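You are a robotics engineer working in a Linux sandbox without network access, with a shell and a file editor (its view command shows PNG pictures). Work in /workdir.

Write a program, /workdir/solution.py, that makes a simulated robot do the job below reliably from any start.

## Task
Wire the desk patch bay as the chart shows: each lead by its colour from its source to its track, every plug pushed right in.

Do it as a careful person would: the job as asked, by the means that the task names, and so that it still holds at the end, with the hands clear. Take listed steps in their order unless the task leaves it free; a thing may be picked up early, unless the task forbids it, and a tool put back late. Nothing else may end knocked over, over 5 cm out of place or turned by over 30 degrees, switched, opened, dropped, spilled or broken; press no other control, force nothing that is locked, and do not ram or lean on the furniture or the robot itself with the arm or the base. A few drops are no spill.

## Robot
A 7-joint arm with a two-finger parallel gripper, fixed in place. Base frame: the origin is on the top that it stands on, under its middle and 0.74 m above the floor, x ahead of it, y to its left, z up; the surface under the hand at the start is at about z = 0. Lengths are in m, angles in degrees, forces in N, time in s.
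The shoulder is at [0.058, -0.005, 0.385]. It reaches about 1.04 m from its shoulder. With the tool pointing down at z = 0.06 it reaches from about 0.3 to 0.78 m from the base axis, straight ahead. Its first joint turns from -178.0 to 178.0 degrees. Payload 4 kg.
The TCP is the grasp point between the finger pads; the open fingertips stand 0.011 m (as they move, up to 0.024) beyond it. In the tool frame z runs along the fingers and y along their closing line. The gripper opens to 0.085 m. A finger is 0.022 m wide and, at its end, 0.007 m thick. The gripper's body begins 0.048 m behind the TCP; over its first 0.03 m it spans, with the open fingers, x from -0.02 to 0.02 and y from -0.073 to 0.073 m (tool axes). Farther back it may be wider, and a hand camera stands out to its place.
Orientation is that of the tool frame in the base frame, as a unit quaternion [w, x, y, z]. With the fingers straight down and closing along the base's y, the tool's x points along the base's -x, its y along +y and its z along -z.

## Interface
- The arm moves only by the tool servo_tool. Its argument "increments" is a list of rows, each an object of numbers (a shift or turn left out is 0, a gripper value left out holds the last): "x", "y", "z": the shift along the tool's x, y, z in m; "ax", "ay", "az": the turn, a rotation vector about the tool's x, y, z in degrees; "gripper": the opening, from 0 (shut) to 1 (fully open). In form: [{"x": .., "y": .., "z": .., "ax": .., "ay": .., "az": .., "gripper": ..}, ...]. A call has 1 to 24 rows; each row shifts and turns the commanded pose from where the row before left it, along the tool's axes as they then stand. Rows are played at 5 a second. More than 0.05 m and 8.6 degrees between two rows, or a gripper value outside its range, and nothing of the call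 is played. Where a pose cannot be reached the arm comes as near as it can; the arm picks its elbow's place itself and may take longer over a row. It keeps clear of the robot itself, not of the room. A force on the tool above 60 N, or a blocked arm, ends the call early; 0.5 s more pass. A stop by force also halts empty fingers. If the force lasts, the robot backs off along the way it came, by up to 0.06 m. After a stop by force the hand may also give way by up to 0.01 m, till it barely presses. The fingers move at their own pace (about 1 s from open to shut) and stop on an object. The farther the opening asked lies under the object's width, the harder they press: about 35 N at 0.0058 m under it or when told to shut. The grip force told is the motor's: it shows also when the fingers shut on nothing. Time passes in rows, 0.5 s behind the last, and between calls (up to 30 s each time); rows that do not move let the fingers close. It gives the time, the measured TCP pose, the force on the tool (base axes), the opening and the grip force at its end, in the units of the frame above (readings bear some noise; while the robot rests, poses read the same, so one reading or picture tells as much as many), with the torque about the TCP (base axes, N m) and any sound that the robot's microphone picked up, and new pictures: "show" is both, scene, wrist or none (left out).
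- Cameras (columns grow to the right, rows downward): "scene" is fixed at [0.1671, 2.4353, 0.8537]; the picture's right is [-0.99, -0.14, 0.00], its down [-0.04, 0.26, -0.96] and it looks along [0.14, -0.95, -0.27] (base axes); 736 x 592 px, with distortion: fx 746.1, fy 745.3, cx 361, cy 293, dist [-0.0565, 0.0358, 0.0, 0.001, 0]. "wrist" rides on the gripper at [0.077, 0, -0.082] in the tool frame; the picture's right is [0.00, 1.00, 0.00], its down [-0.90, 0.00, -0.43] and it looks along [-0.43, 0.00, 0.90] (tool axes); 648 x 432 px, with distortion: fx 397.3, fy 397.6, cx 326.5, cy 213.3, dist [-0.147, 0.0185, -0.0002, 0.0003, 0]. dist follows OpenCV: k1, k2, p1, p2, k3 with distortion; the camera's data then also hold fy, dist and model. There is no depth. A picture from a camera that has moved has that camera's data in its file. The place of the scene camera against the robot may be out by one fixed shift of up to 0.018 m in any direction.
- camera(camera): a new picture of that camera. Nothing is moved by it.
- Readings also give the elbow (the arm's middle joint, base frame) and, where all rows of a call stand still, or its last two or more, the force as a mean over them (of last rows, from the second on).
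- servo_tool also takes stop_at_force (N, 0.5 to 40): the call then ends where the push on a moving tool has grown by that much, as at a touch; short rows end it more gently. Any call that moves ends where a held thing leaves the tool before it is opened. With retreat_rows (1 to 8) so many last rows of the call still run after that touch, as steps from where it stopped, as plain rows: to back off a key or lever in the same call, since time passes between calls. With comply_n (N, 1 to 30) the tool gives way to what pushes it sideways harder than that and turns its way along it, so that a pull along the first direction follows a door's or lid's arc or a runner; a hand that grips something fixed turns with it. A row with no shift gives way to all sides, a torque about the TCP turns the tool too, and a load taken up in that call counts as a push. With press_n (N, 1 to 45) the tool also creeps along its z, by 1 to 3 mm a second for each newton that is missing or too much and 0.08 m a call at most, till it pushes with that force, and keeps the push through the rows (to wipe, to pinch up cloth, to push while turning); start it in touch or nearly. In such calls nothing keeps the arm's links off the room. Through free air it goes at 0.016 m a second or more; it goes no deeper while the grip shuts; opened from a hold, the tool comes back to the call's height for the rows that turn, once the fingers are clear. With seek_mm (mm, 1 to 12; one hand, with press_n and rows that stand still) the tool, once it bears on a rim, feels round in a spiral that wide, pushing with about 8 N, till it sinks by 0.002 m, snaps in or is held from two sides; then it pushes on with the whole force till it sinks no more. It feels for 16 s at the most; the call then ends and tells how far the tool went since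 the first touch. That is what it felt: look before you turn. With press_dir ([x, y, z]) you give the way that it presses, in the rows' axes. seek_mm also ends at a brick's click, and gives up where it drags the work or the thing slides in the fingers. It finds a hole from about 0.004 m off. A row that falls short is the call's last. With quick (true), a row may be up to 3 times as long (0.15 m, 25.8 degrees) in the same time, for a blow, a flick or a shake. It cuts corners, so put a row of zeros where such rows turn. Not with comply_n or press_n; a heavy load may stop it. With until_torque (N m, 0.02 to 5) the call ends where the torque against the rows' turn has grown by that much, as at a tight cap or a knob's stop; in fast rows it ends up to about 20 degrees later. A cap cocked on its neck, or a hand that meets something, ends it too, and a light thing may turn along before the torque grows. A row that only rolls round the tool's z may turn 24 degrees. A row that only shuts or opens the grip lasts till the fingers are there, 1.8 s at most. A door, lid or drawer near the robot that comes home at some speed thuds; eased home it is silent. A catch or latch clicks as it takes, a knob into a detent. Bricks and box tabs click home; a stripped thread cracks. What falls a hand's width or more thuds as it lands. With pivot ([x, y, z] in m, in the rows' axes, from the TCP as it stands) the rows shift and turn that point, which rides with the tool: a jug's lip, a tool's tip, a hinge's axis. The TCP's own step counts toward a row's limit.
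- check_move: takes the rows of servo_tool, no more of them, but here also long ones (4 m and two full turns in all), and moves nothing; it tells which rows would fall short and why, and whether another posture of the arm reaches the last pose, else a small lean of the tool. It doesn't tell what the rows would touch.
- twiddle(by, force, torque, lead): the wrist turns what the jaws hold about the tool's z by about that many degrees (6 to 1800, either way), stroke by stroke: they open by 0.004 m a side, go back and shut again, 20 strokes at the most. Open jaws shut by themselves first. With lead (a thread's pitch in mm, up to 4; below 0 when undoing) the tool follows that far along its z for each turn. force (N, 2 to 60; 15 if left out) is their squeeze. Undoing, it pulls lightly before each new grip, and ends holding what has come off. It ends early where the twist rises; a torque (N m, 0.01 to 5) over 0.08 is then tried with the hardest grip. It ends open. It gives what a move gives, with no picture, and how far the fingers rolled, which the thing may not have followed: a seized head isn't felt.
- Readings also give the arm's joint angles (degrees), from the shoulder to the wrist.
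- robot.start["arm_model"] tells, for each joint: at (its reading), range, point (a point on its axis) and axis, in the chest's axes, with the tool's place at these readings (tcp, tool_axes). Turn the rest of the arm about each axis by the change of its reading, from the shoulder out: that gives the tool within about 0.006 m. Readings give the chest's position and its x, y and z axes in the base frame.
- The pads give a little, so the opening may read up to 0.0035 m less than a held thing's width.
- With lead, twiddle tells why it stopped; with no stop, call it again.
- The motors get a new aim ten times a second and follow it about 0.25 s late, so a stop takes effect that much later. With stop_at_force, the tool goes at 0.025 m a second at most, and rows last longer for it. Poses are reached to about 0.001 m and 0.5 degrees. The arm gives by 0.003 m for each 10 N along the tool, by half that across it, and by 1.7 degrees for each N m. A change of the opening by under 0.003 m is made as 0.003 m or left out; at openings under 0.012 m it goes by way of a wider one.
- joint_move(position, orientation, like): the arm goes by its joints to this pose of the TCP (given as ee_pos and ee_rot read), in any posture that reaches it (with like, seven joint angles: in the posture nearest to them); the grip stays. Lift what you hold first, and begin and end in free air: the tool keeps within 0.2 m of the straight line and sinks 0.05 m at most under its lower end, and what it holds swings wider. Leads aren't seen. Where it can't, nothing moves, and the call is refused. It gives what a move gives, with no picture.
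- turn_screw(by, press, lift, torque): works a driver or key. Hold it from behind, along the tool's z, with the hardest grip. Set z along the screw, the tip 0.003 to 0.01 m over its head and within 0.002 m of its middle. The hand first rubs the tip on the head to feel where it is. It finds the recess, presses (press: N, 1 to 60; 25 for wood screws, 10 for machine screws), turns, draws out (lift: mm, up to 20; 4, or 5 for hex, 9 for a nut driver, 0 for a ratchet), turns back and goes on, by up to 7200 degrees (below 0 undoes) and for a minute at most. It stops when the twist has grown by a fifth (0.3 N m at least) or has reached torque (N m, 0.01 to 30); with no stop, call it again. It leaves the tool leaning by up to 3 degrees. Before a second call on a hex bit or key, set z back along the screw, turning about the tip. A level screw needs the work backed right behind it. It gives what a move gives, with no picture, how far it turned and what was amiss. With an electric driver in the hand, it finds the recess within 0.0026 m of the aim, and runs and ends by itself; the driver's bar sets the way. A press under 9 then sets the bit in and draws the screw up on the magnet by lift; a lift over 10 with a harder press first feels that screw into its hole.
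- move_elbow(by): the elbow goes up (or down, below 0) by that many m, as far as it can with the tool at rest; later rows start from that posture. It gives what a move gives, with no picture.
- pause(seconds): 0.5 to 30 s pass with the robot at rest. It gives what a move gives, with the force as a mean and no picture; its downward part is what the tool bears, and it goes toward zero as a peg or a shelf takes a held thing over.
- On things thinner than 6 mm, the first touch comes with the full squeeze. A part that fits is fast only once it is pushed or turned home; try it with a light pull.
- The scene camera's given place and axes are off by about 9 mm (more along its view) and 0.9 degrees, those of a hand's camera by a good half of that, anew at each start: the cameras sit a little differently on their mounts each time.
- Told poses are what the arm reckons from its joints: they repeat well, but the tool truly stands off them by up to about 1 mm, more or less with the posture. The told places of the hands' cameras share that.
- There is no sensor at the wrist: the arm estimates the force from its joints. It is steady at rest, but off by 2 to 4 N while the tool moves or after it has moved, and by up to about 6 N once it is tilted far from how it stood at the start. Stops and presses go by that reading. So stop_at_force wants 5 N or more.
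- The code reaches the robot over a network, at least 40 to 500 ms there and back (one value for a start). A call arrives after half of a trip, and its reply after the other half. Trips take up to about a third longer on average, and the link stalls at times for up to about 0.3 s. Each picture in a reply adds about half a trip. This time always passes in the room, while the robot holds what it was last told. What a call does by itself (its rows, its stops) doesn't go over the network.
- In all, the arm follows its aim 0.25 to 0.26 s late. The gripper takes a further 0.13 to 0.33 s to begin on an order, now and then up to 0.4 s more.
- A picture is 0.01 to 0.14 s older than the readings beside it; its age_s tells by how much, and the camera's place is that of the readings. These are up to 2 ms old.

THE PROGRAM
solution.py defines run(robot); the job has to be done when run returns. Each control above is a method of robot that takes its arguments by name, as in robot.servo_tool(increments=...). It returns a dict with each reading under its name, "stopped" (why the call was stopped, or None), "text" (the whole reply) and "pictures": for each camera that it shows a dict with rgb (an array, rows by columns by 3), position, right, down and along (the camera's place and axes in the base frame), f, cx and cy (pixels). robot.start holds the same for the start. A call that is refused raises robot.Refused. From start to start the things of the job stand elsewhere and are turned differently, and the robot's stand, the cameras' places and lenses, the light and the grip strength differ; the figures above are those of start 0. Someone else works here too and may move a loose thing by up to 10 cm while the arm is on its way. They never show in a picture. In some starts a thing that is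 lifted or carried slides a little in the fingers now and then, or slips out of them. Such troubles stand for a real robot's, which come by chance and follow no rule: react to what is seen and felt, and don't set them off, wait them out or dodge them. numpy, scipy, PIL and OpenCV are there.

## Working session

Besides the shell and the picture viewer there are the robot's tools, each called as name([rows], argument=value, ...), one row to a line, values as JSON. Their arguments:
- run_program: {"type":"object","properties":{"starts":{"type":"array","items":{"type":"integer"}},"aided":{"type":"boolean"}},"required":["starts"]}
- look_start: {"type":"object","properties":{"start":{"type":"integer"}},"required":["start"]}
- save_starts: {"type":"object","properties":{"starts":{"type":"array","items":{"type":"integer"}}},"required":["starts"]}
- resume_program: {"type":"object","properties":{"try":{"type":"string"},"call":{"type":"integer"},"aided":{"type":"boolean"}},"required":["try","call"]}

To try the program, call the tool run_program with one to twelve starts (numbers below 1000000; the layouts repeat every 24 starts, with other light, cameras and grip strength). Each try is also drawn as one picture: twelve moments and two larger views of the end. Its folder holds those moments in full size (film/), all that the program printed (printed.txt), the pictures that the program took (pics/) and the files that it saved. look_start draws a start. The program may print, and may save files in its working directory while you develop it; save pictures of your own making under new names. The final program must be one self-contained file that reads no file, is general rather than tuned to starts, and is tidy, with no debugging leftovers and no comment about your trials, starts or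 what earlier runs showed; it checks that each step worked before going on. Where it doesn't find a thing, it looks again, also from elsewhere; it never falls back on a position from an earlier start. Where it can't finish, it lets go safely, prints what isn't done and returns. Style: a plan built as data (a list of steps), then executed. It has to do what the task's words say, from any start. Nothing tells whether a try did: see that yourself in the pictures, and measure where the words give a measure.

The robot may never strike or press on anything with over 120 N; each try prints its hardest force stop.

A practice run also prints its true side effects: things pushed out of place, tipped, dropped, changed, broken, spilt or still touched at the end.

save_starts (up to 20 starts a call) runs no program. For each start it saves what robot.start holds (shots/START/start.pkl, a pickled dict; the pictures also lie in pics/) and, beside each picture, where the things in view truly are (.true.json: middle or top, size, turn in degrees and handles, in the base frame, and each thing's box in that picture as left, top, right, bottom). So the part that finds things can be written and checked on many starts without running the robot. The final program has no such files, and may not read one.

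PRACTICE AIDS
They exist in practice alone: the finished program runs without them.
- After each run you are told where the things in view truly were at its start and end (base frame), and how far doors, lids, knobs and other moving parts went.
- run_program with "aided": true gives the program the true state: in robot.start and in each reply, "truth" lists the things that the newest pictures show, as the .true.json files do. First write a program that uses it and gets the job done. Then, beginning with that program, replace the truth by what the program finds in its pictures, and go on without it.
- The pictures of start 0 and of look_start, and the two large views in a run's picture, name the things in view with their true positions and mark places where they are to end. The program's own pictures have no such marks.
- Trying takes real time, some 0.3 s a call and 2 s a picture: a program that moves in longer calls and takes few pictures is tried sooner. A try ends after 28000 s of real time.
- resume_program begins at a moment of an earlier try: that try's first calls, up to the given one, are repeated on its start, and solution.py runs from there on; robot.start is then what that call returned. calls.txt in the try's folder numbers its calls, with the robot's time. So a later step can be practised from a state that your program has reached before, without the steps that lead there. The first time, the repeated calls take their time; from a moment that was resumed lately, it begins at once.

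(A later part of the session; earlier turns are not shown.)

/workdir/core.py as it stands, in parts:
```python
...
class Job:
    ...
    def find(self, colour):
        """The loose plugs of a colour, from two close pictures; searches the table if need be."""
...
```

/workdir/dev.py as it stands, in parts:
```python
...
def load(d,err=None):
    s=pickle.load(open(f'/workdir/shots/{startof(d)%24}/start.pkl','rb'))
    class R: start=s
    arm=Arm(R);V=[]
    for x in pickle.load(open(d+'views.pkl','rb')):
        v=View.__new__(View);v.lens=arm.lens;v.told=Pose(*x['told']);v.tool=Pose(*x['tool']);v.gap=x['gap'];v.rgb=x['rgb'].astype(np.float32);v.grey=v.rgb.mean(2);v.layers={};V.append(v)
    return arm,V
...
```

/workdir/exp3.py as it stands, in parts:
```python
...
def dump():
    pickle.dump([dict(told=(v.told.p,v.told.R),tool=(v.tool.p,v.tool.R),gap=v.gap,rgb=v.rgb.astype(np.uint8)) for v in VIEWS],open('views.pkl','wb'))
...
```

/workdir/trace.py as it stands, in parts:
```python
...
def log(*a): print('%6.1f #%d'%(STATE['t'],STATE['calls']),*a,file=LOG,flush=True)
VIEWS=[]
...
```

```bash
cd /workdir && cat src/g_room.py src/h_plan.py
```

```text
# ---------------------------------------------------------------- free room and routes

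PLATE = Box((-0.15, -0.22, 0.065), (0.12, 0.22, 0.1))
LEAD = 0.31
DANGLE = 0.31


def blend(start, goal, part, never):
    """Tool axes part of the way from start to goal; the tool's x never heads along `never`."""
    def parts(R):
        tilt = unit(np.cross(-UP, R[:, 2])) * between(-UP, R[:, 2])
        yaw = bearing(Rotation.from_rotvec(-tilt, degrees=True).apply(R[:, 0]))
        return np.append(tilt, (yaw - bearing(never)) % 360)

    v = (1 - part) * parts(start) + part * parts(goal)
    return Rotation.from_rotvec(v[:3], degrees=True).as_matrix() @ axes(-UP, turn(UP, v[3]) @ never)


class Room:
    """What the hand has to keep clear of: solids, standing plugs, and the cables between them."""

    def __init__(self, arm):
        self.arm = arm
        shoulder = arm.joints.shoulder
        self.solids = {"plate": PLATE,
                       "column": Box(flat(shoulder) - [0.05, 0.05, 0], shoulder + [0.05, 0.05, 0.06])}
        self.pegs, self.cords = {}, {}
        self.shapes = {}

    def shape(self, gap):
        """The hand's boxes, and points on the outlines of its fingers and of the rest."""
        key = round(gap, 3)
        if key not in self.shapes:
            boxes = hand_boxes(key)
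            self.shapes[key] = boxes, [np.concatenate([box.edges(0.012) for box in part])
                                       for part in (boxes[:4], boxes[4:])]
        return self.shapes[key]

    def clearance(self, p, R, gap):
        """By pose: the room round the fingers (the table left out), and round the rest of the hand."""
        result = []
        for k, outline in enumerate(self.shape(gap)[1]):
            points = outline @ R.transpose(0, 2, 1) + p[:, None]
            least = points[..., 2].min(1) if k else np.full(len(p), 1.0)
            for solid in self.solids.values():
                least = np.minimum(least, solid.distance(points).min(1))
            result.append(least)
        return result

    def distances(self, p, R, gap, things):
        """By pose and by point of these things: its distance from the hand."""
        points = np.concatenate([[UP * 9.0], *things])
        local = (points - p[:, None]) @ R
        return np.min([box.distance(local) for box in self.shape(gap)[0]], 0)

    def brush(self, p, R, gap):
        """By pose: how much the hand is in the way of the cables."""
        return ramp(self.distances(p, R, gap, self.cords.values()), 0.015, -0.01).sum(1)

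    def passable(self, path, gap, hang):
        p, R = stacked(along_path(path, 0.025, 8))
        if self.arm.joints.ease(p, R)[1:].min() < 0:
            return False
        leads = [*self.pegs.values(), *self.cords.values()]
        rooms = [(np.minimum(np.minimum(*self.clearance(p, R, gap)), p[:, 2] - PAD_END), 0.025),
                 (self.distances(p, R, gap, leads).min(1), 0.035)]
        if hang:
            below = p[:, None] - UP * np.linspace(0.05, hang, 10)[:, None]
            near = [solid.distance(below).min(1) for solid in self.solids.values()]
            near += [cKDTree(points).query(below)[0].min(1) for points in leads]
            rooms.append((np.min(near, 0), 0.09))
        return all(room.min() >= min(margin, room[0] - 0.004, room[-1] - 0.004) for room, margin in rooms)

    def raised(self, pose, height):
        """The pose lifted to a height, and drawn in or out to where the arm reaches it well."""
        joints = self.arm.joints
        pose = pose + UP * max(height - pose.p[2], 0.0)
        wrist = pose.p - joints.hand * pose.R[:, 2] - joints.shoulder
        near, far = (np.sqrt(max(r ** 2 - wrist[2] ** 2, 0.03)) for r in (0.36, 0.67))
        out = np.linalg.norm(wrist[:2])
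        return pose + unit(flat(wrist)) * (np.clip(out, near, far) - out)

    def arc(self, start, goal, long_way):
        """Poses from start to goal that carry the wrist round the robot and turn the hand evenly."""
        joints = self.arm.joints

        def parts(pose):
            wrist = pose.p - joints.hand * pose.R[:, 2] - joints.shoulder
            R = turn(UP, -bearing(wrist)) @ pose.R
            tilt = unit(np.cross(-UP, R[:, 2])) * between(-UP, R[:, 2])
            yaw = bearing(Rotation.from_rotvec(-tilt, degrees=True).apply(R[:, 0]))
            return np.array([bearing(wrist), yaw, *tilt, np.linalg.norm(wrist[:2]), wrist[2]])

        first = parts(start)
        change = parts(goal) - first
        change[:2] = wrap(change[:2])
        change[1] -= 360 * np.sign(change[1]) * long_way
        count = int(np.abs(change[:5]).max() // 30) + 1
        poses = []
        for v in first + np.arange(1, count + 1)[:, None] / count * change:
            R = (turn(UP, v[0]) @ Rotation.from_rotvec(v[2:5], degrees=True).as_matrix()
                 @ axes(-UP, heading(v[1])))
            wrist = joints.shoulder + heading(v[0]) * v[5] + UP * v[6]
            poses.append(Pose(wrist + joints.hand * R[:, 2], R))
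        return poses

    def routes(self, start, goal, gap, hang):
        for long_way in (False, True):
            for height in (hang + 0.04, 0.45, 0.6) if hang else (0.0, 0.16, 0.3, 0.42):
                a, b = (self.raised(q, height) if height else q for q in (start, goal))
                path = [start, a, *self.arc(a, b, long_way), goal]
                if self.passable(path, gap, hang):
                    yield path[1:]
                    break

    def travel(self, goal, then=(), hang=0.0):
        """Goes to goal in a posture from which the poses in then can be followed.

        hang is the length of what dangles from the hand.
        """
        arm = self.arm
        height = 0.6 if hang else 0.42
        for posture in [None, *arm.joints.postures([self.raised(goal, height), goal, *then])]:
            if posture is not None and not self.take_posture(self.raised(goal, height), posture, height):
                continue
            for route in self.routes(arm.pose, goal, arm.gap, hang):
                if arm.can_follow([*route, *then]):
                    arm.move(route, step=0.03 if hang else 0.045)
                    if np.linalg.norm(arm.pose.p - goal.p) < 0.02 and arm.pose.angle_to(goal) < 4:
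                        return True
        return False

    def take_posture(self, perch, posture, height):
        """Rises, and changes the posture high above the table."""
        arm = self.arm
        rise = self.raised(arm.pose, height)
        for path in ([arm.pose, rise], [arm.pose, arm.pose + UP * 0.08, rise]):
            if self.passable(path, arm.gap, 0.0):
                arm.move(path[1:])
                return arm.swing(perch, posture)
        return False

    def viewpoints(self, target, distances, elevations):
        """Free and reachable tool poses that see target above the fingers, the nearest first."""
        arm = self.arm
        poses = []
        for distance, elevation, side, roll in itertools.product(
                distances, np.radians(elevations), np.arange(0.0, 360.0, 30.0), np.arange(0.0, 360.0, 45.0)):
            way = heading(side) * np.cos(elevation) + UP * np.sin(elevation)
            eye, up = target + way * distance, turn(way, roll) @ -unit(heading(side) - way * (way @ heading(side)))
            if not any(solid.hides(eye, target + way * 0.02) for solid in self.solids.values()):
                poses.append(arm.aimed(eye, target - up * distance * 0.15, up))
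        if not poses:
            return []
        p, R = stacked(poses)
        strain = arm.joints.strain(p, R, arm.angles[5] < 0)
        keep = np.flatnonzero((strain < 3) & (p[:, 2] > 0.08) & (R[:, 2, 2] < -0.4))
        cost = (strain + np.linalg.norm(p - arm.pose.p, axis=1) / 0.5
                + [pose.angle_to(arm.pose) / 120 for pose in poses])
        keep = keep[np.argsort(cost[keep])][:250]
        if len(keep):
            room = np.minimum(np.minimum(*self.clearance(p[keep], R[keep], arm.gap)),
                              self.distances(p[keep], R[keep], arm.gap, self.cords.values()).min(1))
            keep = keep[room > 0.04]
        return [poses[k] for k in keep]

# ---------------------------------------------------------------- grips and carries

OPEN = 0.028
RELEASE = 0.024
HOVER = 0.012
REST = 0.23
PLUG_ANGLES = (30, 35, 40, 45, 50, 55, 60)


class Grip:
    """A tool pose that pinches a plug or a piece of cable, and what it costs."""

    def __init__(self, plug, side, angle, bite, flip=False):
        """The hand comes from `side`, at `angle` to the plug, and reaches `bite` past its axis."""
        sin, cos = np.sin(np.radians(angle)), np.cos(np.radians(angle))
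        R = axes(plug.way * cos - side * sin, plug.way * sin + side * cos)
        corner = np.array([-PAD_HALF * np.sign(cos), 0.0, PAD_END])
        p = plug.at(-0.005 * np.sign(cos)) - side * bite - R @ corner
        self.pose = Pose(p, R * [-1, -1, 1] if flip else R)
        self.plug, self.side, self.angle, self.bite, self.flip = plug, side, angle, bite, flip
        self.held = plug.moved(self.pose.inverse())
        self.cost = 0.0

    @property
    def before(self):
        return self.pose + self.pose.R[:, 2] * -0.07

    def fitted(self, plug):
        """The same grip for a corrected plug."""
        side = unit(self.side - plug.way * (self.side @ plug.way))
        return Grip(plug, side, self.angle, self.bite, self.flip)


def upright(held, facing, tip):
    """The tool's pose that holds a plug straight down, the fingers leaning toward `facing`."""
    R = axes(-UP, -facing) @ axes(held.way, np.array([1.0, 0.0, -1.0])).T
    return Pose(tip - R @ held.at(TIP), R)


def arch(a, b):
    """Points along a cable that stands between two sockets."""
    span = np.linalg.norm(b - a)
    height = np.sqrt(max(LEAD ** 2 / 4 - span ** 2 / 2, 0.002)) * 0.95
    t = np.linspace(0, 1, 30)[:, None]
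    return a + (b - a) * (3 * t ** 2 - 2 * t ** 3) + UP * (0.043 + 4 * height * t * (1 - t))


class Planner:
    def __init__(self, room, sight, views):
        self.room, self.sight, self.views = room, sight, views
        self.joints, self.bay = room.arm.joints, sight.bay
        self.back = self.bay.R[:, 1]
        self.known = {}

    def crowding(self, p, R, gap, margin, but=None):
        """By pose: a cost for what is near the hand, and 100 or more for what is in its way."""
        room = self.room
        fingers, body = room.clearance(p, R, gap)
        pegs = room.distances(p, R, gap, [v for k, v in room.pegs.items() if k != but]).min(1) - PLUG_RADIUS
        return (100.0 * ((fingers < margin) | (body < 0.008) | (pegs < 0.003))
                + ramp(body, 0.03, 0.008) + ramp(pegs, 0.012, 0.003) + room.brush(p, R, gap) / 3)

    def priced(self, grips, gap, clutter):
        """The grips that can be taken, the cheapest first."""
        if not grips:
            return []
        p, R = stacked([grip.pose for grip in grips])
        cost = np.maximum(self.joints.strain(p, R), self.joints.strain(p - 0.07 * R[:, :, 2], R))
        grips, p, R, cost = [g for g, c in zip(grips, cost) if c < 100], p[cost < 100], R[cost < 100], cost[cost < 100]
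        if not grips:
            return []
        cost += self.crowding(p, R, gap, 0.0003) + self.crowding(p - 0.05 * R[:, :, 2], R, gap, 0.003) / 2
        ends = np.array(list(itertools.product((-PAD_HALF, 0.0, PAD_HALF), (-0.007, 0.0, 0.007), (-1, 1))))
        ends = np.column_stack([ends[:, 0], ends[:, 2] * (gap / 2 + 0.004 + ends[:, 1]), np.full(18, PAD_END)])
        ends = ends @ R.transpose(0, 2, 1) + p[:, None]
        cost += 100.0 * (ends[..., 2].min(1) < -0.001)
        if clutter:
            cost += 6 * np.mean(~self.sight.bare(self.views[-2:], flat(ends) + UP * 0.002) & (ends[..., 2] < 0.012), 1)
        for grip, value in zip(grips, cost):
            grip.cost += value
        return sorted((grip for grip in grips if grip.cost < 50), key=lambda grip: grip.cost)

    def plug_grips(self, plug, angles=PLUG_ANGLES, flips=(False,), clutter=True):
        top = axes(plug.way, UP + self.back * 1e-3)[:, 0]
        height = plug.middle[2] - self.sight.ground(plug.middle)
        rolls = (0,) if height < 0.009 else np.arange(-180, 180, 20)
        bite = np.clip(height - 0.0008, 0.0057, 0.009)
        grips = [Grip(plug, turn(plug.way, roll) @ top, angle, bite, flip)
                 for roll, angle, flip in itertools.product(rolls, angles, flips)]
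        return self.priced([grip for grip in grips if grip.pose.R[2, 2] < -0.3], OPEN, clutter)

    def cable_grips(self, pieces):
        grips = [Grip(piece, UP, angle, CABLE_RADIUS, flip) for piece in pieces
                 for angle in (40, 60, 80, 100, 120, 140) for flip in (False, True)]
        for grip in grips:
            grip.cost = abs(grip.angle - 90) / 60 + 2 * (1 - grip.plug.score)
        return self.priced(grips, RELEASE, True)

    def entries(self, socket, held):
        """(cost, facing) for the ways to hold a plug over a socket, the cheapest first."""
        facings = heading(bearing(self.back) + np.arange(0.0, 360.0, 10.0))
        p, R = stacked([upright(held, facing, self.bay.out(SOCKETS[socket])) for facing in facings])
        cost = np.maximum(self.joints.strain(p - UP * SHAFT, R), self.joints.strain(p + UP * 0.12, R))
        cost += self.crowding(p - UP * SHAFT, R, RELEASE, 0.001, socket)
        cost += np.mean([self.crowding(p + UP * rise, R, RELEASE, 0.001, socket) for rise in (0.0, 0.04)], 0)
        return sorted(((c, f) for c, f in zip(cost, facings) if c < 30), key=lambda entry: entry[0])

    def lane_is_bare(self, start, way, length, width):
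        lane = level_grid(Pose(flat(start), axes(UP, way)), np.arange(0.0, length, 0.005),
                          np.arange(-width / 2, width / 2, 0.005), 0.002)
        roofed = PLATE.distance(lane + UP * 0.08).min() < 0.03
        return not roofed and np.mean(self.sight.bare(self.views, lane)) > 0.99

    def crossing(self, grip, track, source, facing):
        """(cost, path) that takes a gripped plug over the cables to its socket, on its tether."""
        start, anchor = grip.pose, self.bay.out(SOCKETS[track])
        goal = upright(grip.held, facing, self.bay.out(SOCKETS[source]) + UP * HOVER)
        middle = (anchor + goal.p) / 2
        if (anchor - goal.p) @ facing < 0:
            middle = anchor - facing * 0.015
        options = []
        for top in (0.15, 0.19, 0.23):
            lifted = start.p + UP * 0.05 + unit(flat(anchor - start.p)) * 0.015
            stops = [(lifted, 0.0), (flat(0.6 * start.p + 0.4 * anchor) + UP * max(top - 0.07, lifted[2]), 0.3),
                     (flat(0.3 * start.p + 0.7 * anchor) + UP * max(top - 0.02, lifted[2]), 0.6),
                     (flat(middle) + UP * top, 0.85), (flat(goal.p) + UP * top, 1.0)]
            path = [Pose(p, blend(start.R, goal.R, part, self.back)) for p, part in stops] + [goal]
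            p, R = stacked(along_path(path[:-1], 0.03, 15))
            cost = self.crowding(p, R, 2 * PLUG_RADIUS, 0.003).max() + self.joints.strain(p, R).max() + 6 * top
            options.append((cost, path))
        return min(options, key=lambda option: option[0])

    def to_source(self, plug, track, source, clutter=True, count=4):
        """(cost, grip, facing, path) for a lead's second plug, the cheapest first."""
        pairs = []
        for grip in self.plug_grips(plug, clutter=clutter):
            pairs += [(grip.cost + cost + abs(grip.angle - 45) / 40, grip, facing)
                      for cost, facing in self.entries_at(source, grip.angle)[:4]]
        plans = []
        for cost, grip, facing in sorted(pairs, key=lambda pair: pair[0])[:6 * count]:
            extra, path = self.crossing(grip, track, source, facing)
            if extra < 30 and self.joints.postures([grip.before, grip.pose, *path]):
                plans.append((cost + extra, grip, facing, path))
                if len(plans) == count:
                    break
        return sorted(plans, key=lambda plan: plan[0])

    def entries_at(self, socket, angle):
        key = (socket, angle, tuple(self.room.pegs))
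            self.known[key] = self.entries(socket, Grip(Plug(UP, self.back), UP, angle, 0.0057).held)

    def rests(self, track, source):
        """(cost, plug) for the places where a lead's second plug may wait on the table."""
        anchor = self.bay.out(SOCKETS[track])
        others = [points[0] for socket, points in self.room.pegs.items() if socket != track]
        rests = []
        for degrees in np.arange(-80.0, 81.0, 10.0):
            way = turn(UP, degrees) @ -self.back
            plug = Plug(flat(anchor) + way * REST + UP * PLUG_RADIUS, way)
            if any((peg - anchor) @ way > 0 and abs(np.cross(way, peg - anchor)[2]) < 0.025 for peg in others):
                continue
            if self.lane_is_bare(plug.at(-0.06), way, 0.13, 0.07):
                rests += [(plan[0], plug) for plan in self.to_source(plug, track, source, False, 1)]
        costs = np.array([cost for cost, _ in rests])
        ways = np.array([plug.way for _, plug in rests]).reshape(-1, 3)
        return sorted(((cost + 2 - np.sum(between(ways, plug.way) < 15) * 0.7
                        + np.mean(costs[between(ways, plug.way) < 15]), plug) for cost, plug in rests),
                      key=lambda rest: rest[0])

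    def laying(self, held, track, facing, rest):
        """The path that lays a dangling plug down at its rest and ends over the track's socket."""
        socket = self.bay.out(SOCKETS[track])
        first = flat(rest.at(TIP)) - facing * 0.055
        tips = [first + UP * 0.28] + [
            first + flat(socket - first) * np.sin(a) ** 1.5 + UP * (0.1 + 0.135 * np.cos(a))
            for a in np.radians([0, 30, 50, 70, 90])] + [socket + UP * HOVER]
        return [upright(held, facing, tip) for tip in tips]

    def to_track(self, held, track, rests, entries):
        """(cost, facing, path) for a lead's first plug, the cheapest first."""
        pairs = [(cost + extra + 3 * ramp(between(rest.way, -facing), 90, 50), facing, rest)
                 for cost, facing in entries for extra, rest in rests if between(rest.way, -facing) > 50]
        plans = []
        for cost, facing, rest in sorted(pairs, key=lambda pair: pair[0])[:30]:
            path = self.laying(held, track, facing, rest)
            p, R = stacked(path[:-1])
            cost += self.crowding(p, R, 2 * PLUG_RADIUS, 0.003).max() + self.joints.strain(p, R).max()
            if cost < 50 and self.joints.postures(path):
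                plans.append((cost, facing, path))
                if len(plans) == 4:
                    break
        return sorted(plans, key=lambda plan: plan[0])

    def lanes(self, track):
        """(cost, end, way): strips of bare table from where a lead's plugs are easily taken."""
        ends = level_grid(self.bay, np.arange(-0.4, 0.41, 0.05), np.arange(-0.32, -0.1, 0.04), -BAY_HEIGHT)
        angles = [a for a in PLUG_ANGLES if self.entries_at(track, a)]
        lanes = []
        for end, way in itertools.product(ends.reshape(-1, 3), heading(np.arange(0.0, 360.0, 22.5))):
            grips = [Grip(Plug(end + way * length + UP * PLUG_RADIUS, turn(UP, skew) @ way), UP,
                          angles[len(angles) // 2], 0.0057).pose
                     for length, skew in ((0.15, -25), (0.15, 25), (0.25, -25), (0.25, 25))]
            p, R = stacked(grips)
            cost = self.joints.strain(p, R).max()
            if cost < 2 and self.lane_is_bare(end - way * 0.04, way, 0.33, 0.12):
                lanes.append((cost + self.crowding(p, R, OPEN, 0.0003).max(), end, way))
        return sorted(lanes, key=lambda lane: lane[0])
```

```bash
cd /workdir && cat src/i_job.py trace.py dev.py build.sh lg.sh
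```

```text
# ---------------------------------------------------------------- the job

PUSH_GAP = 0.008
SHOULDER = TIP + BARREL - SHAFT


class Job:
    def __init__(self, robot):
        self.arm = Arm(robot)
        self.room = Room(self.arm)
        self.views = []
        self.bay = self.sight = self.planner = None
        self.wiring, self.last_seen = {}, {}

    # ---- looking

    def look(self):
        self.views.append(self.arm.look())
        return self.views[-1]

    def look_at(self, target, distances, elevations, unlike=()):
        """A picture of target from another side than those in unlike, or None."""
        mount = self.arm.lens.mount
        poses = [pose for pose in self.room.viewpoints(target, distances, elevations)
                 if all(between((pose @ mount).p - target, view.camera.p - target) > 25 for view in unlike)]
        for pose in poses[:12:3]:
            if self.room.travel(pose):
                return self.look()
        return None

    def find_the_bay(self):
        arm, foot = self.arm, flat(self.arm.joints.shoulder)
        arm.open_to(OPEN)
        first = bearing(arm.pose.p - foot) / 2
        for reach, swing in itertools.product((0.46, 0.62, 0.32), (0, 35, -35, 70, -70)):
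            way = heading(first + swing)
            if self.room.travel(arm.aimed(foot + way * 0.4 + UP * 0.62, foot + way * reach, way)):
                self.bay = find_bay(self.look())
                if self.bay:
                    return
        raise Halted("the patch bay was not found")

    def read_the_chart(self):
        self.look_at(self.bay.p, (0.5,), (70, 85), self.views[-1:])
        self.bay = facing_front(calibrate(self.arm.lens, self.views, self.bay)[0], self.views)
        tried = []
        for flip in (0, 0, 0, 180, 180, 180):
            bay = Pose(self.bay.p, turn(UP, flip) @ self.bay.R)
            target, mount = bay.out((0.0, 0.3, 0.12)), self.arm.lens.mount
            poses = [pose for pose in self.room.viewpoints(target, (0.45, 0.55), (50, 65))
                     if between(flat(target - (pose @ mount).p), bay.R[:, 1]) < 50 and pose.p[2] > 0.35
                     and all(pose.angle_to(other) > 30 for other in tried)]
            if not any(self.room.travel(pose) for pose in poses[:4]):
                continue
            tried.append(self.arm.pose)
            found = find_chart(self.look(), bay)
            grey = table_grey(self.views, bay)
            self.wiring = found and read_chart(self.views[-1], found[1], grey)
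            if self.wiring:
                self.bay = bay
                self.room.solids.update(chart_solids(found[0]), **bay_solids(bay))
                self.sight = Sight(bay, self.room.solids, grey)
                return
        raise Halted("the chart could not be read")

    def measure_the_bay(self):
        """Takes close pictures with the hand turned and tilted, to fix the sockets and the camera."""
        arm, views = self.arm, []
        poses = self.room.viewpoints(self.bay.p, (0.26,), (50, 65, 85))
        while poses and len(views) < 6:
            apart = [min([pose.angle_to(view.tool) for view in views] + [70]) for pose in poses]
            pose = poses.pop(int(np.argmax(np.array(apart) - 0.15 * np.arange(len(poses)))))
            if self.room.travel(pose):
                views.append(self.look())
        self.bay, count = calibrate(arm.lens, views, self.bay)
        if count < 24:
            raise Halted("too few sockets were seen")
        self.room.solids.update(bay_solids(self.bay))
        self.sight.bay = self.bay
        self.planner = Planner(self.room, self.sight, self.views)

    def survey_the_table(self):
        for x, y in ((-0.33, -0.05), (0.0, -0.2), (0.33, -0.05)):
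            self.look_at(self.bay.out((x, y, -BAY_HEIGHT)), (0.55,), (55, 70, 85))
        for colour in self.wiring:
            plugs = self.sight.plugs(self.views[-3:], colour, self.is_loose)
            if plugs:
                self.last_seen[colour] = np.mean([plug.middle for plug in plugs], 0)

    def is_loose(self, place):
        """Whether a plug there would be a loose one on the table or the bay."""
        x, y, _ = self.bay.into(place)
        return abs(x) < 0.75 and -0.45 < y < 0.35 and all(
            np.linalg.norm(points[1] - place) > 0.018 for points in self.room.pegs.values())

    def find(self, colour):
        """The loose plugs of a colour, from two close pictures; searches the table if need be."""
        places = [self.last_seen[colour]] if colour in self.last_seen else []
        sweep = [self.bay.out((x, y, -BAY_HEIGHT)) for y in (-0.15, 0.1) for x in (0.0, -0.35, 0.35)]
        while places or sweep:
            if places:
                place = places.pop()
                views = []
                for _ in range(2):
                    views += filter(None, [self.look_at(place, (0.3, 0.36), (45, 60, 75, 88), views)])
                plugs = self.sight.plugs(views, colour, self.is_loose) if views else []
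                if plugs:
                    self.last_seen[colour] = np.mean([plug.middle for plug in plugs], 0)
                    return plugs, views
            else:
                view = self.look_at(sweep.pop(0), (0.5,), (55, 70, 85))
                places = [plug.middle for plug in self.sight.plugs([view], colour, self.is_loose)[:1]] if view else []
        raise Halted(f"no loose {colour} plug was found")

    # ---- handling

    def pinch(self, grip, width):
        arm = self.arm
        arm.move([grip.pose + grip.pose.R[:, 2] * -0.012], step=0.02)
        free = arm.force
        arm.move([grip.pose], step=0.006)
        arm.move([grip.pose])
        if arm.force[2] - free[2] > 9:
            raise Halted("the fingers came down on something")
        arm.open_to(0.0)
        if not width - 0.0028 < arm.gap < width + 0.0015:
            raise Halted(f"the fingers shut to {arm.gap * 1000:.1f} mm")

    def take(self, colour, grip, views, then=()):
        """Checks the plug from close by and pinches it; None if the arm can't get there."""
        if not self.room.travel(grip.before, [grip.pose, *then]):
            return None
        view = self.look()
        plug = self.sight.settle([*views, view], colour, grip.plug)
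        if self.sight.scores([view], colour, plug.middle[None], plug.way[None])[0] < 0.3:
            raise Halted(f"the {colour} plug is not where it was")
        grip = grip.fitted(plug)
        self.pinch(grip, 2 * PLUG_RADIUS)
        return plug.moved(self.arm.pose.inverse())

    def lift(self):
        self.arm.move([self.arm.pose + UP * 0.06], step=0.02)

    def let_go(self):
        """Opens the fingers and draws the hand back and up."""
        arm = self.arm
        arm.open_to(RELEASE)
        arm.shift(-0.03 * arm.pose.R[:, 2], 0.015)
        arm.shift(UP * 0.06 - 0.04 * arm.pose.R[:, 2], 0.025)
        arm.open_to(OPEN)

    def fetch(self, colour, plugs, views, track):
        """Takes a lead by its cable and lays it where a plug can be gripped."""
        arm, planner = self.arm, self.planner
        lanes = planner.lanes(track)
        for grip in planner.cable_grips(self.sight.pieces(views, colour, plugs))[:12:3]:
            if lanes and self.room.travel(grip.before, [grip.pose, grip.pose + UP * 0.06]):
                break
        else:
            raise Halted(f"the {colour} lead can't be reached")
        arm.open_to(RELEASE)
        self.pinch(grip, 2 * CABLE_RADIUS)
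        self.lift()
        for _, end, way in lanes[:6]:
            R = axes(-UP, way)
            path = [Pose(end + way * 0.33 + UP * 0.34, R), Pose(end + UP * 0.045, R)]
            if self.room.travel(path[0], path[1:], DANGLE):
                arm.move(path[1:], step=0.015)
                self.last_seen[colour] = end + way * 0.15
                self.let_go()
                return
        raise Halted(f"there is no way to a free place for the {colour} lead")

    def first_end(self, colour):
        """Puts one of a lead's plugs into its track, and lays the other one down in front."""
        track, source = self.sockets(colour)
        planner = self.planner
        for _ in range(3):
            plugs, views = self.find(colour)
            rests = planner.rests(track, source)
            plans = [(grip.cost + cost + abs(grip.angle - 45) / 40, grip)
                     for plug in plugs for grip in planner.plug_grips(plug)
                     for cost, _, _ in planner.to_track(grip.held, track, rests,
                                                        planner.entries_at(track, grip.angle))[:1]]
            for _, grip in sorted(plans, key=lambda plan: plan[0])[:3]:
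                held = self.take(colour, grip, views, [grip.pose + UP * 0.06])
                if held:
                    break
            else:
                self.fetch(colour, plugs, views, track)
                continue
            self.lift()
            for _, facing, path in planner.to_track(held, track, rests, planner.entries(track, held)):
                if self.room.travel(path[0], [*path[1:], path[-1] + UP * -0.04], DANGLE):
                    self.arm.servo([{}] * 8)
                    self.arm.move(path[1:], step=0.015)
                    self.last_seen[colour] = flat(path[0].out(held.at(TIP)) + facing * 0.055 + self.bay.out(SOCKETS[track]) * 0.25) / 1.25
                    return self.insert(colour, held, track, facing)
            raise Halted(f"there is no way to track {track[1] + 1}")
        raise Halted(f"the {colour} plugs can't be gripped")

    def second_end(self, colour):
        """Takes a lead's other plug over to its source."""
        track, source = self.sockets(colour)
        plugs, views = self.find(colour)
        for _, grip, facing, path in self.planner.to_source(plugs[0], track, source):
            held = self.take(colour, grip, views, [*path, path[-1] + UP * -0.04])
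            if held:
                self.arm.move(path, step=0.02, angle=6)
                self.insert(colour, held, source, facing)
                self.room.cords[colour] = arch(*(self.bay.out(SOCKETS[s]) for s in (track, source)))
                return
        raise Halted(f"the second {colour} plug can't be gripped")

    def sockets(self, colour):
        return tuple(zip((TRACK, SOURCE), self.wiring[colour]))

    def press(self, force, **options):
        """Pushes straight down with a force."""
        down = (-UP @ self.arm.pose.R).tolist()
        self.arm.servo([{}] * 10, press_n=force, press_dir=down, **options)

    def ease_off(self, free):
        for _ in range(5):
            load = self.arm.force - free
            if load[2] < 4:
                return
            self.arm.shift(load / 2500)

    def insert(self, colour, held, socket, facing):
        arm, mouth = self.arm, self.bay.out(SOCKETS[socket])
        held = self.sight.in_hand(self.look(), colour, held)

        def depth():
            return mouth[2] - arm.pose.out(held.at(TIP))[2]

        entry = upright(held, facing, mouth + UP * 0.003)
        arm.move([entry], step=0.006)
        arm.move([entry])
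        free = arm.force
        arm.shift(UP * -0.011, 0.003, stop_at_force=6)
        if depth() < 0.005:
            self.press(10, seek_mm=6)
        if depth() < 0.005:
            self.ease_off(free)
            raise Halted(f"the {colour} plug did not find its socket")
        self.press(18)
        proud = SHAFT - depth()
        self.ease_off(free)
        self.room.pegs[socket] = mouth + UP * np.array([[0.005], [0.018], [0.03], [0.043]])
        self.push_home(socket, upright(held, facing, mouth).R, proud)

    def push_home(self, socket, R, proud):
        """Pushes a standing plug down by its shoulder, with the fingers round its boot."""
        arm, mouth = self.arm, self.bay.out(SOCKETS[socket])
        corner = np.array([PAD_HALF, 0.0, PAD_END])
        above = Pose(mouth + UP * (SHOULDER + max(proud, 0.011) + 0.006) - R @ corner, R)
        arm.open_to(RELEASE)
        arm.move([arm.pose + UP * 0.01, above])
        arm.move([above])
        arm.open_to(PUSH_GAP)
        free = arm.force
        for force in (30, 44):
            self.press(force)
            proud = arm.pose.out(corner)[2] - mouth[2] - SHOULDER
            if proud < 0.001:
                break
        self.ease_off(free)
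        arm.shift(UP * 0.006)
        self.let_go()
        if abs(proud + 0.002) > 0.003:
            raise Halted("the plug did not go home")


def run(robot):
    job = Job(robot)
    for step in (job.find_the_bay, job.read_the_chart, job.measure_the_bay, job.survey_the_table):
        step()
    side = np.sign(job.bay.into(job.arm.joints.shoulder)[0])
    for colour in sorted(job.wiring, key=lambda colour: side * job.wiring[colour][SOURCE]):
        job.first_end(colour)
        job.second_end(colour)

# ---- development tracing
import pickle,time,traceback,functools
LOG=open('log.txt','w')
np.set_printoptions(precision=4,suppress=True,linewidth=170)
STATE={'t':0,'calls':0,'truth':[]}
def log(*a): print('%6.1f #%d'%(STATE['t'],STATE['calls']),*a,file=LOG,flush=True)
VIEWS=[]
def short(x):
    if isinstance(x,Plug): return 'Plug(%s %s %.2f)'%(np.round(x.middle,4),np.round(x.way,2),x.score)
    if isinstance(x,Grip): return 'Grip(a%d c%.1f %s)'%(x.angle,x.cost,short(x.plug))
    if isinstance(x,Pose): return 'Pose(%s z%s)'%(np.round(x.p,3),np.round(x.R[:,2],2))
    if isinstance(x,View): return 'V%d'%VIEWS.index(x)
    if isinstance(x,(list,tuple)): return '['+', '.join(short(y) for y in x[:3])+(' ..%d'%len(x) if len(x)>3 else '')+']'
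    if isinstance(x,np.ndarray): return str(np.round(x,3))
    if isinstance(x,float): return '%.4g'%x
    return str(x)[:80]
def hook(cls,name,after=None,before=True):
    f=getattr(cls,name)
    @functools.wraps(f)
    def g(self,*a,**k):
        if before: log('>',name,*map(short,a),k or '')
        t=time.process_time()
        try: r=f(self,*a,**k)
        except Halted as e: log('!',name,e);raise
        if after: after(self,r,a,time.process_time()-t)
        return r
    setattr(cls,name,g)
def pdir(t):
    s=np.sin(np.radians(t['tilt']));return heading(np.float64(t['yaw']-90))*s-UP*np.cos(np.radians(t['tilt']))
def err(p,colour):
    T=[t for t in STATE['truth'] if t['name']==colour+' plug']
    if not T: return ''
    t=min(T,key=lambda t:np.linalg.norm(p.at(.012)-t['centre']))
    return 'err %s tilt %d/%d'%(np.round((p.at(.012)-t['centre'])*1000,1),between(p.way,-UP),t['tilt'])
class Spy:
    def __init__(s,r): s.r=r;s.Refused=r.Refused;s.start=r.start
    def __getattr__(s,n):
        f=getattr(s.r,n)
        def g(**k):
            STATE['calls']+=1
            r=f(**k)
            STATE['t']=r.get('time_s',STATE['t']);STATE['reply']=r
            if r.get('truth'): STATE['truth']=r['truth']
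            if r.get('stopped'): log('STOP',r['stopped'][:70],r['ee_pos'],r['wrist_force'])
            if r.get('sound'): log('SOUND',r['sound'])
            if n=='check_move' and 'every row is in reach' not in r['text']: log('check:',r['text'][:110].replace('\n',' '))
            if n=='joint_move': log('joint_move',r['joint angles'])
            return r
        return g
def _look(self,v,a,t): VIEWS.append(v);log('view',len(VIEWS)-1,np.round(v.camera.p,2))
hook(Arm,'look',_look,False)
for n in ('first_end','second_end','fetch','take','insert','push_home','find_the_bay','read_the_chart','survey_the_table'): hook(Job,n)
hook(Job,'measure_the_bay',lambda s,r,a,t:log('bay',s.bay.p,bearing(s.bay.R[:,0]),s.arm.lens.mount.p,s.wiring))
hook(Job,'press',lambda s,r,a,t:log('pressed',a,s.arm.pose.p,s.arm.force,s.arm.gap),False)
hook(Job,'pinch',lambda s,r,a,t:log('pinched',np.round((s.arm.pose.p-a[0].pose.p)*1000,1),s.arm.force,s.arm.gap,s.arm.angles),False)
hook(Sight,'plugs',lambda s,r,a,t:log('plugs',a[1],[short(p)+err(p,a[1]) for p in r]),False)
hook(Sight,'in_hand',lambda s,r,a,t:log('in hand',short(a[2]),short(r),err(r.moved(a[0].tool),a[1])),False)
hook(Room,'travel',lambda s,r,a,t:r or log('travel failed',short(a[0])),False)
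hook(Planner,'rests',lambda s,r,a,t:log('rests',[(round(float(c),1),round(wrap(bearing(p.way)-bearing(-s.back)))) for c,p in r],'%.1fs'%t),False)
hook(Planner,'lanes',lambda s,r,a,t:log('lanes',short(r),'%.1fs'%t),False)
hook(Planner,'cable_grips',lambda s,r,a,t:log('cable grips',len(a[0]),short(r),'%.1fs'%t),False)
_run=run
def run(robot):
    try: _run(Spy(robot))
    except Exception: log(traceback.format_exc()[-300:])
    finally:
        pickle.dump([dict(told=(v.told.p,v.told.R),tool=(v.tool.p,v.tool.R),gap=v.gap,rgb=v.rgb.astype(np.uint8)) for v in VIEWS],open('views.pkl','wb'))
from core import *
import pickle,glob,os,time
from mont import mont
np.set_printoptions(precision=4,suppress=True,linewidth=170)
def lastrun(k=-1): return sorted(glob.glob('/workdir/runs/*/'))[k]
def startof(d): return int(d.rstrip('/').split('start')[-1].split('_')[0])
def load(d,err=None):
    s=pickle.load(open(f'/workdir/shots/{startof(d)%24}/start.pkl','rb'))
    class R: start=s
    arm=Arm(R);V=[]
    for x in pickle.load(open(d+'views.pkl','rb')):
        v=View.__new__(View);v.lens=arm.lens;v.told=Pose(*x['told']);v.tool=Pose(*x['tool']);v.gap=x['gap'];v.rgb=x['rgb'].astype(np.float32);v.grey=v.rgb.mean(2);v.layers={};V.append(v)
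    return arm,V
def tri(vs,px):
    A=np.zeros((3,3));b=np.zeros(3)
    for v,p in zip(vs,px):
        r=unit(v.rays(np.array(p,float)));M=np.eye(3)-np.outer(r,r);A+=M;b+=M@v.camera.p
    return np.linalg.solve(A,b)
def bgr(v): return v.rgb[...,::-1].astype(np.uint8).copy()
def world(d,first=3):
    """rebuilds calibration, sight, planner from a run's views"""
    arm,V=load(d)
    import re
    L=open(d+'log.txt').read()
    idx=lambda name:int(re.search(r'view (\d+)',L[L.index('> '+name):]).group(1))
    a,b=idx('measure_the_bay'),idx('survey_the_table')
    fr=[f for f in map(find_bay,V[:a]) if f][0]
    fr=facing_front(calibrate(arm.lens,V[:a],fr)[0],V[:a])
    ch=find_chart(V[a-1],fr);grey=table_grey(V[:a],fr)
    fr,n=calibrate(arm.lens,V[a:b],fr)
    room=Room(arm);room.solids.update(chart_solids(ch[0]),**bay_solids(fr))
    sight=Sight(fr,room.solids,grey)
    return arm,V,room,sight,Planner(room,sight,V)
#!/bin/bash
# usage: build.sh [extra files]  -> solution.py
cat src/[a-y]_*.py > core.py
cat core.py "$@" > solution.py
python3 -m py_compile solution.py
#!/bin/bash
# usage: lg.sh [start] -> condensed log of the last run of that start
f=$(ls -d runs/*_start${1:-*}/log.txt | tail -1); echo $f
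grep -v ' view ' $f | awk '/survey_the_table/{s=1} /first_end/{s=0} !s' | cut -c1-${W:-200}
```

```bash
cd /workdir && ls runs | tail -5; ls runs/018_start1 runs/018_start1/film; ./lg.sh 1 | tail -50
```

```text
016_start4
016_start7
016_start8
017_start1
018_start1
runs/018_start1:
calls.txt
film
film.png
log.txt
pics
printed.txt
solution.py
views.pkl

runs/018_start1/film:
00_0s.png
01_13s.png
02_30s.png
03_43s.png
04_61s.png
05_72s.png
06_94s.png
07_105s.png
08_124s.png
09_139s.png
10_167s.png
11_185s.png
runs/018_start1/log.txt
   0.0 #0 > find_the_bay 
   8.5 #4 > read_the_chart 
  15.9 #10 > measure_the_bay 
  44.0 #28 bay [ 0.5868 -0.1474  0.0453] -44.68399870533823 [ 0.0761  0.0049 -0.0793] {'red': [2, 0], 'orange': [3, 5], 'yellow': [0, 1], 'green': [4, 2], 'blue': [1, 3], 'white': [5, 4]}
  56.0 #37 > first_end orange 
  64.7 #43 plugs orange ['Plug([ 0.3456 -0.147   0.0065] [-0.55 -0.83  0.  ] 0.89)', 'Plug([ 0.3079 -0.1223  0.0065] [-0.54 -0.84  0.  ] 0.88)']
  64.7 #43 rests [(2.3, 20), (2.4, 10), (2.6, 0), (2.8, -10), (2.9, 30), (3.0, -20), (3.3, -30), (4.3, -40), (5.2, 60)] 0.8s
  64.7 #43 > take orange Grip(a45 c0.4 Plug([ 0.3079 -0.1223  0.0065] [-0.54 -0.84  0.  ] 0.88)) [V12, V13] [Pose([ 0.316 -0.11   0.086] z[-0.38 -0.59 -0.71])] 
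  77.1 #50 pinched [ 0.3  0.3 -0.5] [ 0.95 -1.62 -0.12] 0.0128 [-25.7  86.5 -54.2 113.8  79.9  95.4 152.6]
  78.3 #52 check: would fall short: row 1, 2 (row 1: joint 6, 7 at its end (1 is at the shoulder); short by 0.08 m and 0.0 degre
  78.3 #53 check: would fall short: row 1, 2, 3, 4, 5, 6, 7, 8, 9, 10, 11, 12, 13, 14, 15, 16 (row 1: joint 6, 7 at its end (1 i
  89.1 #55 joint_move [-5.6, 29.6, 29.6, 50.2, 31.9, 103.6, 95.4]
 101.1 #60 > insert orange Plug([-0.0028  0.0003  0.0244] [0.71 0.01 0.71] 0.91) [0, 3] [-0.569 -0.822  0.   ] 
 102.0 #61 in hand Plug([-0.0028  0.0003  0.0244] [0.71 0.01 0.71] 0.91) Plug([-0.0028  0.0003  0.0244] [0.71 0.01 0.71] 0.91) 
 107.9 #65 pressed (18,) [ 0.593  -0.1717  0.0852] [-1.31 -2.75 10.61] 0.0128
 109.6 #67 > push_home [0, 3] [[ 0.397  0.822 -0.407]
 [ 0.582 -0.569 -0.58 ]
 [-0.709 -0.007 -0.705]] 0.006378 
 116.5 #72 pressed (30,) [ 0.5889 -0.1793  0.102 ] [-3.33  0.01 18.4 ] 0.0088
 124.5 #80 > second_end orange 
 130.9 #86 plugs orange ['Plug([ 0.4777 -0.3048  0.0096] [-0.25 -0.96 -0.12] 0.86)', 'Plug([ 0.4903 -0.2348  0.0421] [-0.44 -0.28 -0.85] 0.52)']
 130.9 #86 > take orange Grip(a50 c0.0 Plug([ 0.4777 -0.3048  0.0096] [-0.25 -0.96 -0.12] 0.86)) [V16, V17] [Pose([ 0.491 -0.284  0.078] z[-0.14 -0.53 -0.84]), Pose([ 0.521 -0.252  0.08 ] z[ 0.08 -0.2
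 130.9 #87 check: would fall short: row 6, 7, 8, 9, 10, 11, 12, 13, 14, 15, 16 (row 6: joint 7 at its end (1 is at the shoulder)
 144.8 #95 pinched [ 0.4  0.7 -0.3] [ 0.22 -0.6   0.11] 0.0128 [ 13.9  73.6  50.3  98.7 -37.5  26.6 -62.7]
 151.1 #97 > insert orange Plug([-0.0007  0.0002  0.0216] [0.76 0.   0.64] 0.90) [1, 5] [0.703 0.711 0.   ] 
 151.9 #98 in hand Plug([-0.0007  0.0002  0.0216] [0.76 0.   0.64] 0.90) Plug([-0.0007  0.0002  0.0216] [0.76 0.   0.64] 0.90) 
 157.9 #102 pressed (18,) [ 0.6829 -0.2231  0.0905] [-6.58  3.28 13.28] 0.0128
 159.6 #104 > push_home [1, 5] [[-0.453 -0.711  0.538]
 [-0.458  0.703  0.544]
 [-0.765 -0.    -0.644]] 0.0135 
 167.5 #109 pressed (30,) [ 0.6886 -0.2175  0.1011] [-7.49  4.79 20.13] 0.0084
 177.2 #118 > first_end white 
 184.7 #124 plugs white ['Plug([ 0.8586 -0.3408  0.0117] [-0.83 -0.55  0.05] 0.86)err [-0.4  3.6  6.2] tilt 92/90', 'Plug([ 0.8332 -0.3042  0.0114] [-0.83 -0.55  0.04] 0.78)err [-0.8  3.2  5.9] tilt 9
 184.7 #124 rests [(4.9, 30), (4.9, 20), (5.0, 10), (5.1, 0), (5.6, 40), (6.0, -10)] 0.7s
 184.7 #124 > fetch white [Plug([ 0.8586 -0.3408  0.0117] [-0.83 -0.55  0.05] 0.86), Plug([ 0.8332 -0.3042  0.0114] [-0.83 -0.55  0.04] 0.78)] [V20, V21] [0, 5] 
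 184.7 #124 lanes [[0.205, [ 0.291 -0.305  0.   ], [ 0.707 -0.707  0.   ]], [0.205, [ 0.326 -0.34   0.   ], [ 0.707 -0.707  0.   ]], [0.205, [ 0.362 -0.375  0.   ], [ 0.707 -0.707  0.   ]] ..59] 5.6s
 184.7 #124 cable grips 25 [] 0.0s
 184.7 #124 ! fetch the white lead can't be reached
 184.7 #124 ! first_end the white lead can't be reached
 184.7 #124 s, views, track)
    ~~~~~~~~~~^^^^^^^^^^^^^^^^^^^^^^^^^^^^^
  File "solution.py", line 1489, in g
    try: r=f(self,*a,**k)
           ~^^^^^^^^^^^^^
  File "solution.py", line 1343, in fetch
    raise Halted(f"the {colour} lead can't be reached")
<run_path>.Halted: the white lead can't be reached
```

View /workdir/runs/018_start1/film.png

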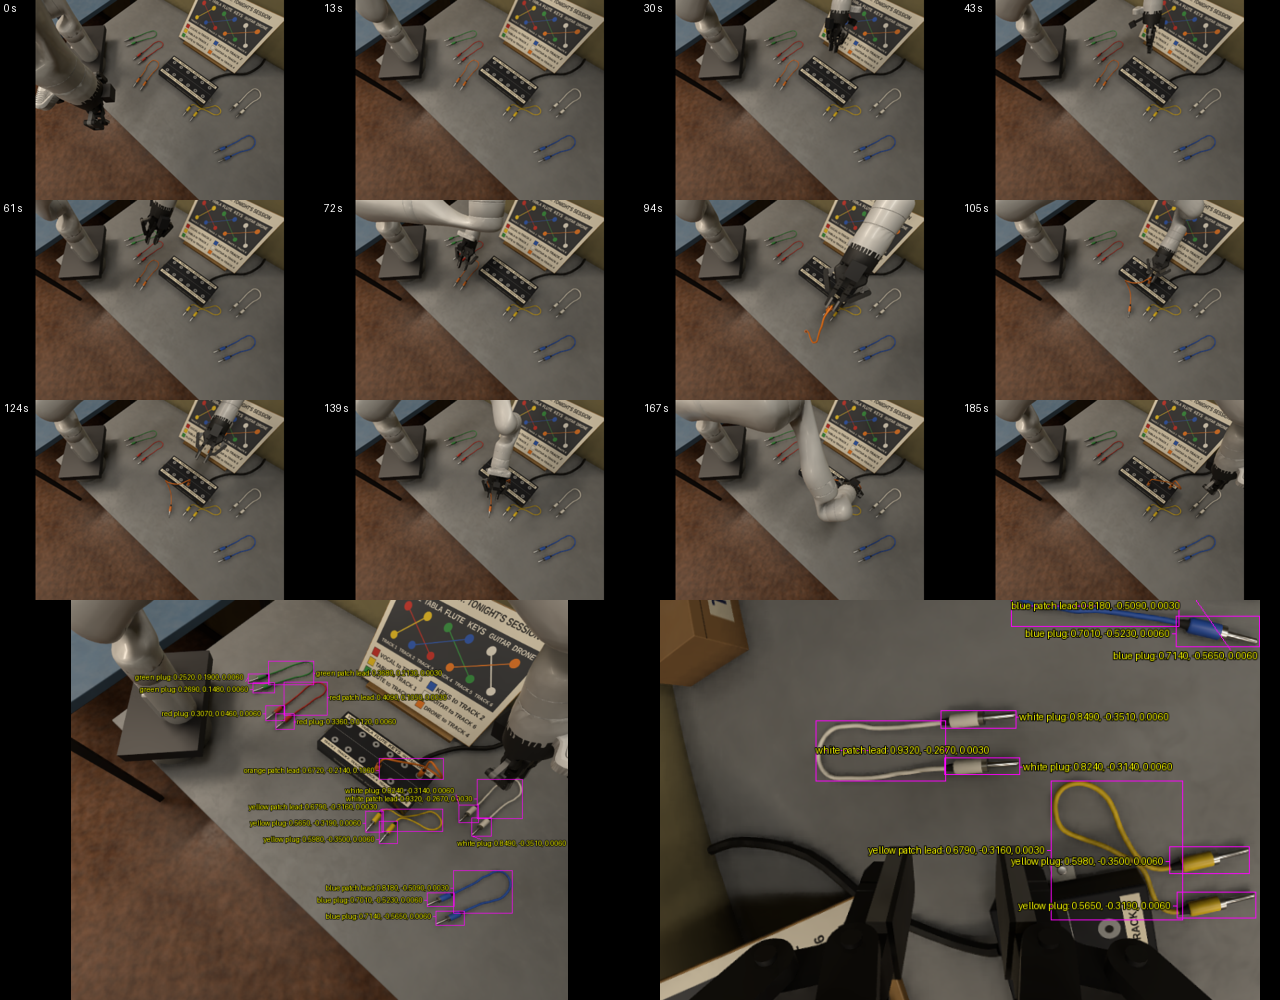

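```bash
cd /workdir && ls shots/3 shots/3/pics; python3 - <<'E'
import json,glob
for s in range(24):
    T={}
    for f in glob.glob(f'shots/{s}/pics/*.true.json')+glob.glob(f'shots/{s}/*.true.json'):
        d=json.load(open(f))
        L=d if isinstance(d,list) else d.get('things',d)
        for t in L: T[(t['name'],tuple(t.get('centre',t.get('top'))))]=t
    print(s,len(T),sum(n.endswith('plug') for n,_ in T),end=' | ')
print(list(T.values())[:3])
E
cat t7.py | head -50
```

```text
shots/3:
pics
start.pkl

shots/3/pics:
000_scene.json
000_scene.png
000_scene.true.json
000_wrist.json
000_wrist.png
000_wrist.true.json
0 16 10 | 1 16 10 | 2 16 10 | 3 16 10 | 4 15 10 | 5 16 10 | 6 16 10 | 7 12 8 | 8 7 2 | 9 16 10 | 10 16 10 | 11 16 10 | 12 16 10 | 13 16 10 | 14 16 10 | 15 16 10 | 16 16 10 | 17 16 10 | 18 16 10 | 19 16 10 | 20 16 10 | 21 16 10 | 22 16 11 | 23 16 10 | [{'name': 'red patch lead', 'centre': [0.737, 0.329, 0.003], 'corners': [[0.725, 0.413, 0.006], [0.684, 0.395, 0.006], [0.741, 0.262, 0.003], [0.777, 0.272, 0.003]], 'top_z': 0.006, 'box': [298, 312, 323, 330]}, {'name': 'red plug', 'centre': [0.711, 0.445, 0.006], 'size': [0.013, 0.013, 0.073], 'yaw': -156.0, 'tilt': 90, 'foot_top_z': [0.0, 0.013], 'box': [288, 326, 298, 335]}, {'name': 'red plug', 'centre': [0.67, 0.427, 0.006], 'size': [0.013, 0.013, 0.073], 'yaw': -156.0, 'tilt': 90, 'foot_top_z': [0.0, 0.013], 'box': [297, 329, 307, 338]}]
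from dev import *
arm,V,room,sight,pl=world('/workdir/runs/018_start1/')
P=sight.plugs(V[20:22],'white');pc=sight.pieces(V[20:22],'white',P)
for q in pc:
    r=q.middle-arm.joints.shoulder
    G=[Grip(q,UP,a,.0025,f).pose for a in (25,30,40,140,150,155) for f in (0,1)];p,R=stacked(G)
    print(q.middle,round(wrap(bearing(q.way)-bearing(r))),round(q.score,2),np.round(arm.joints.strain(p,R)).astype(int))
cv2.imwrite('v/m1.png',mont([bgr(V[i]) for i in (14,15,16,17,18,19,20,21)],4,480))
```

```bash
cd /workdir && cat > exp8.py <<'E'

def _run(robot):
    job = Job(robot)
    for step in (job.find_the_bay, job.read_the_chart, job.measure_the_bay, job.survey_the_table):
        step()
    out={}
    for colour in job.wiring:
        try:
            plugs,views=job.find(colour)
            out[colour]=([(p.middle,p.way,p.score) for p in plugs],[VIEWS.index(v) for v in views])
        except Halted as e: log('!',e)
    pickle.dump(out,open('found.pkl','wb'))
E
./build.sh trace.py exp8.py
```

```text
(no output)
```

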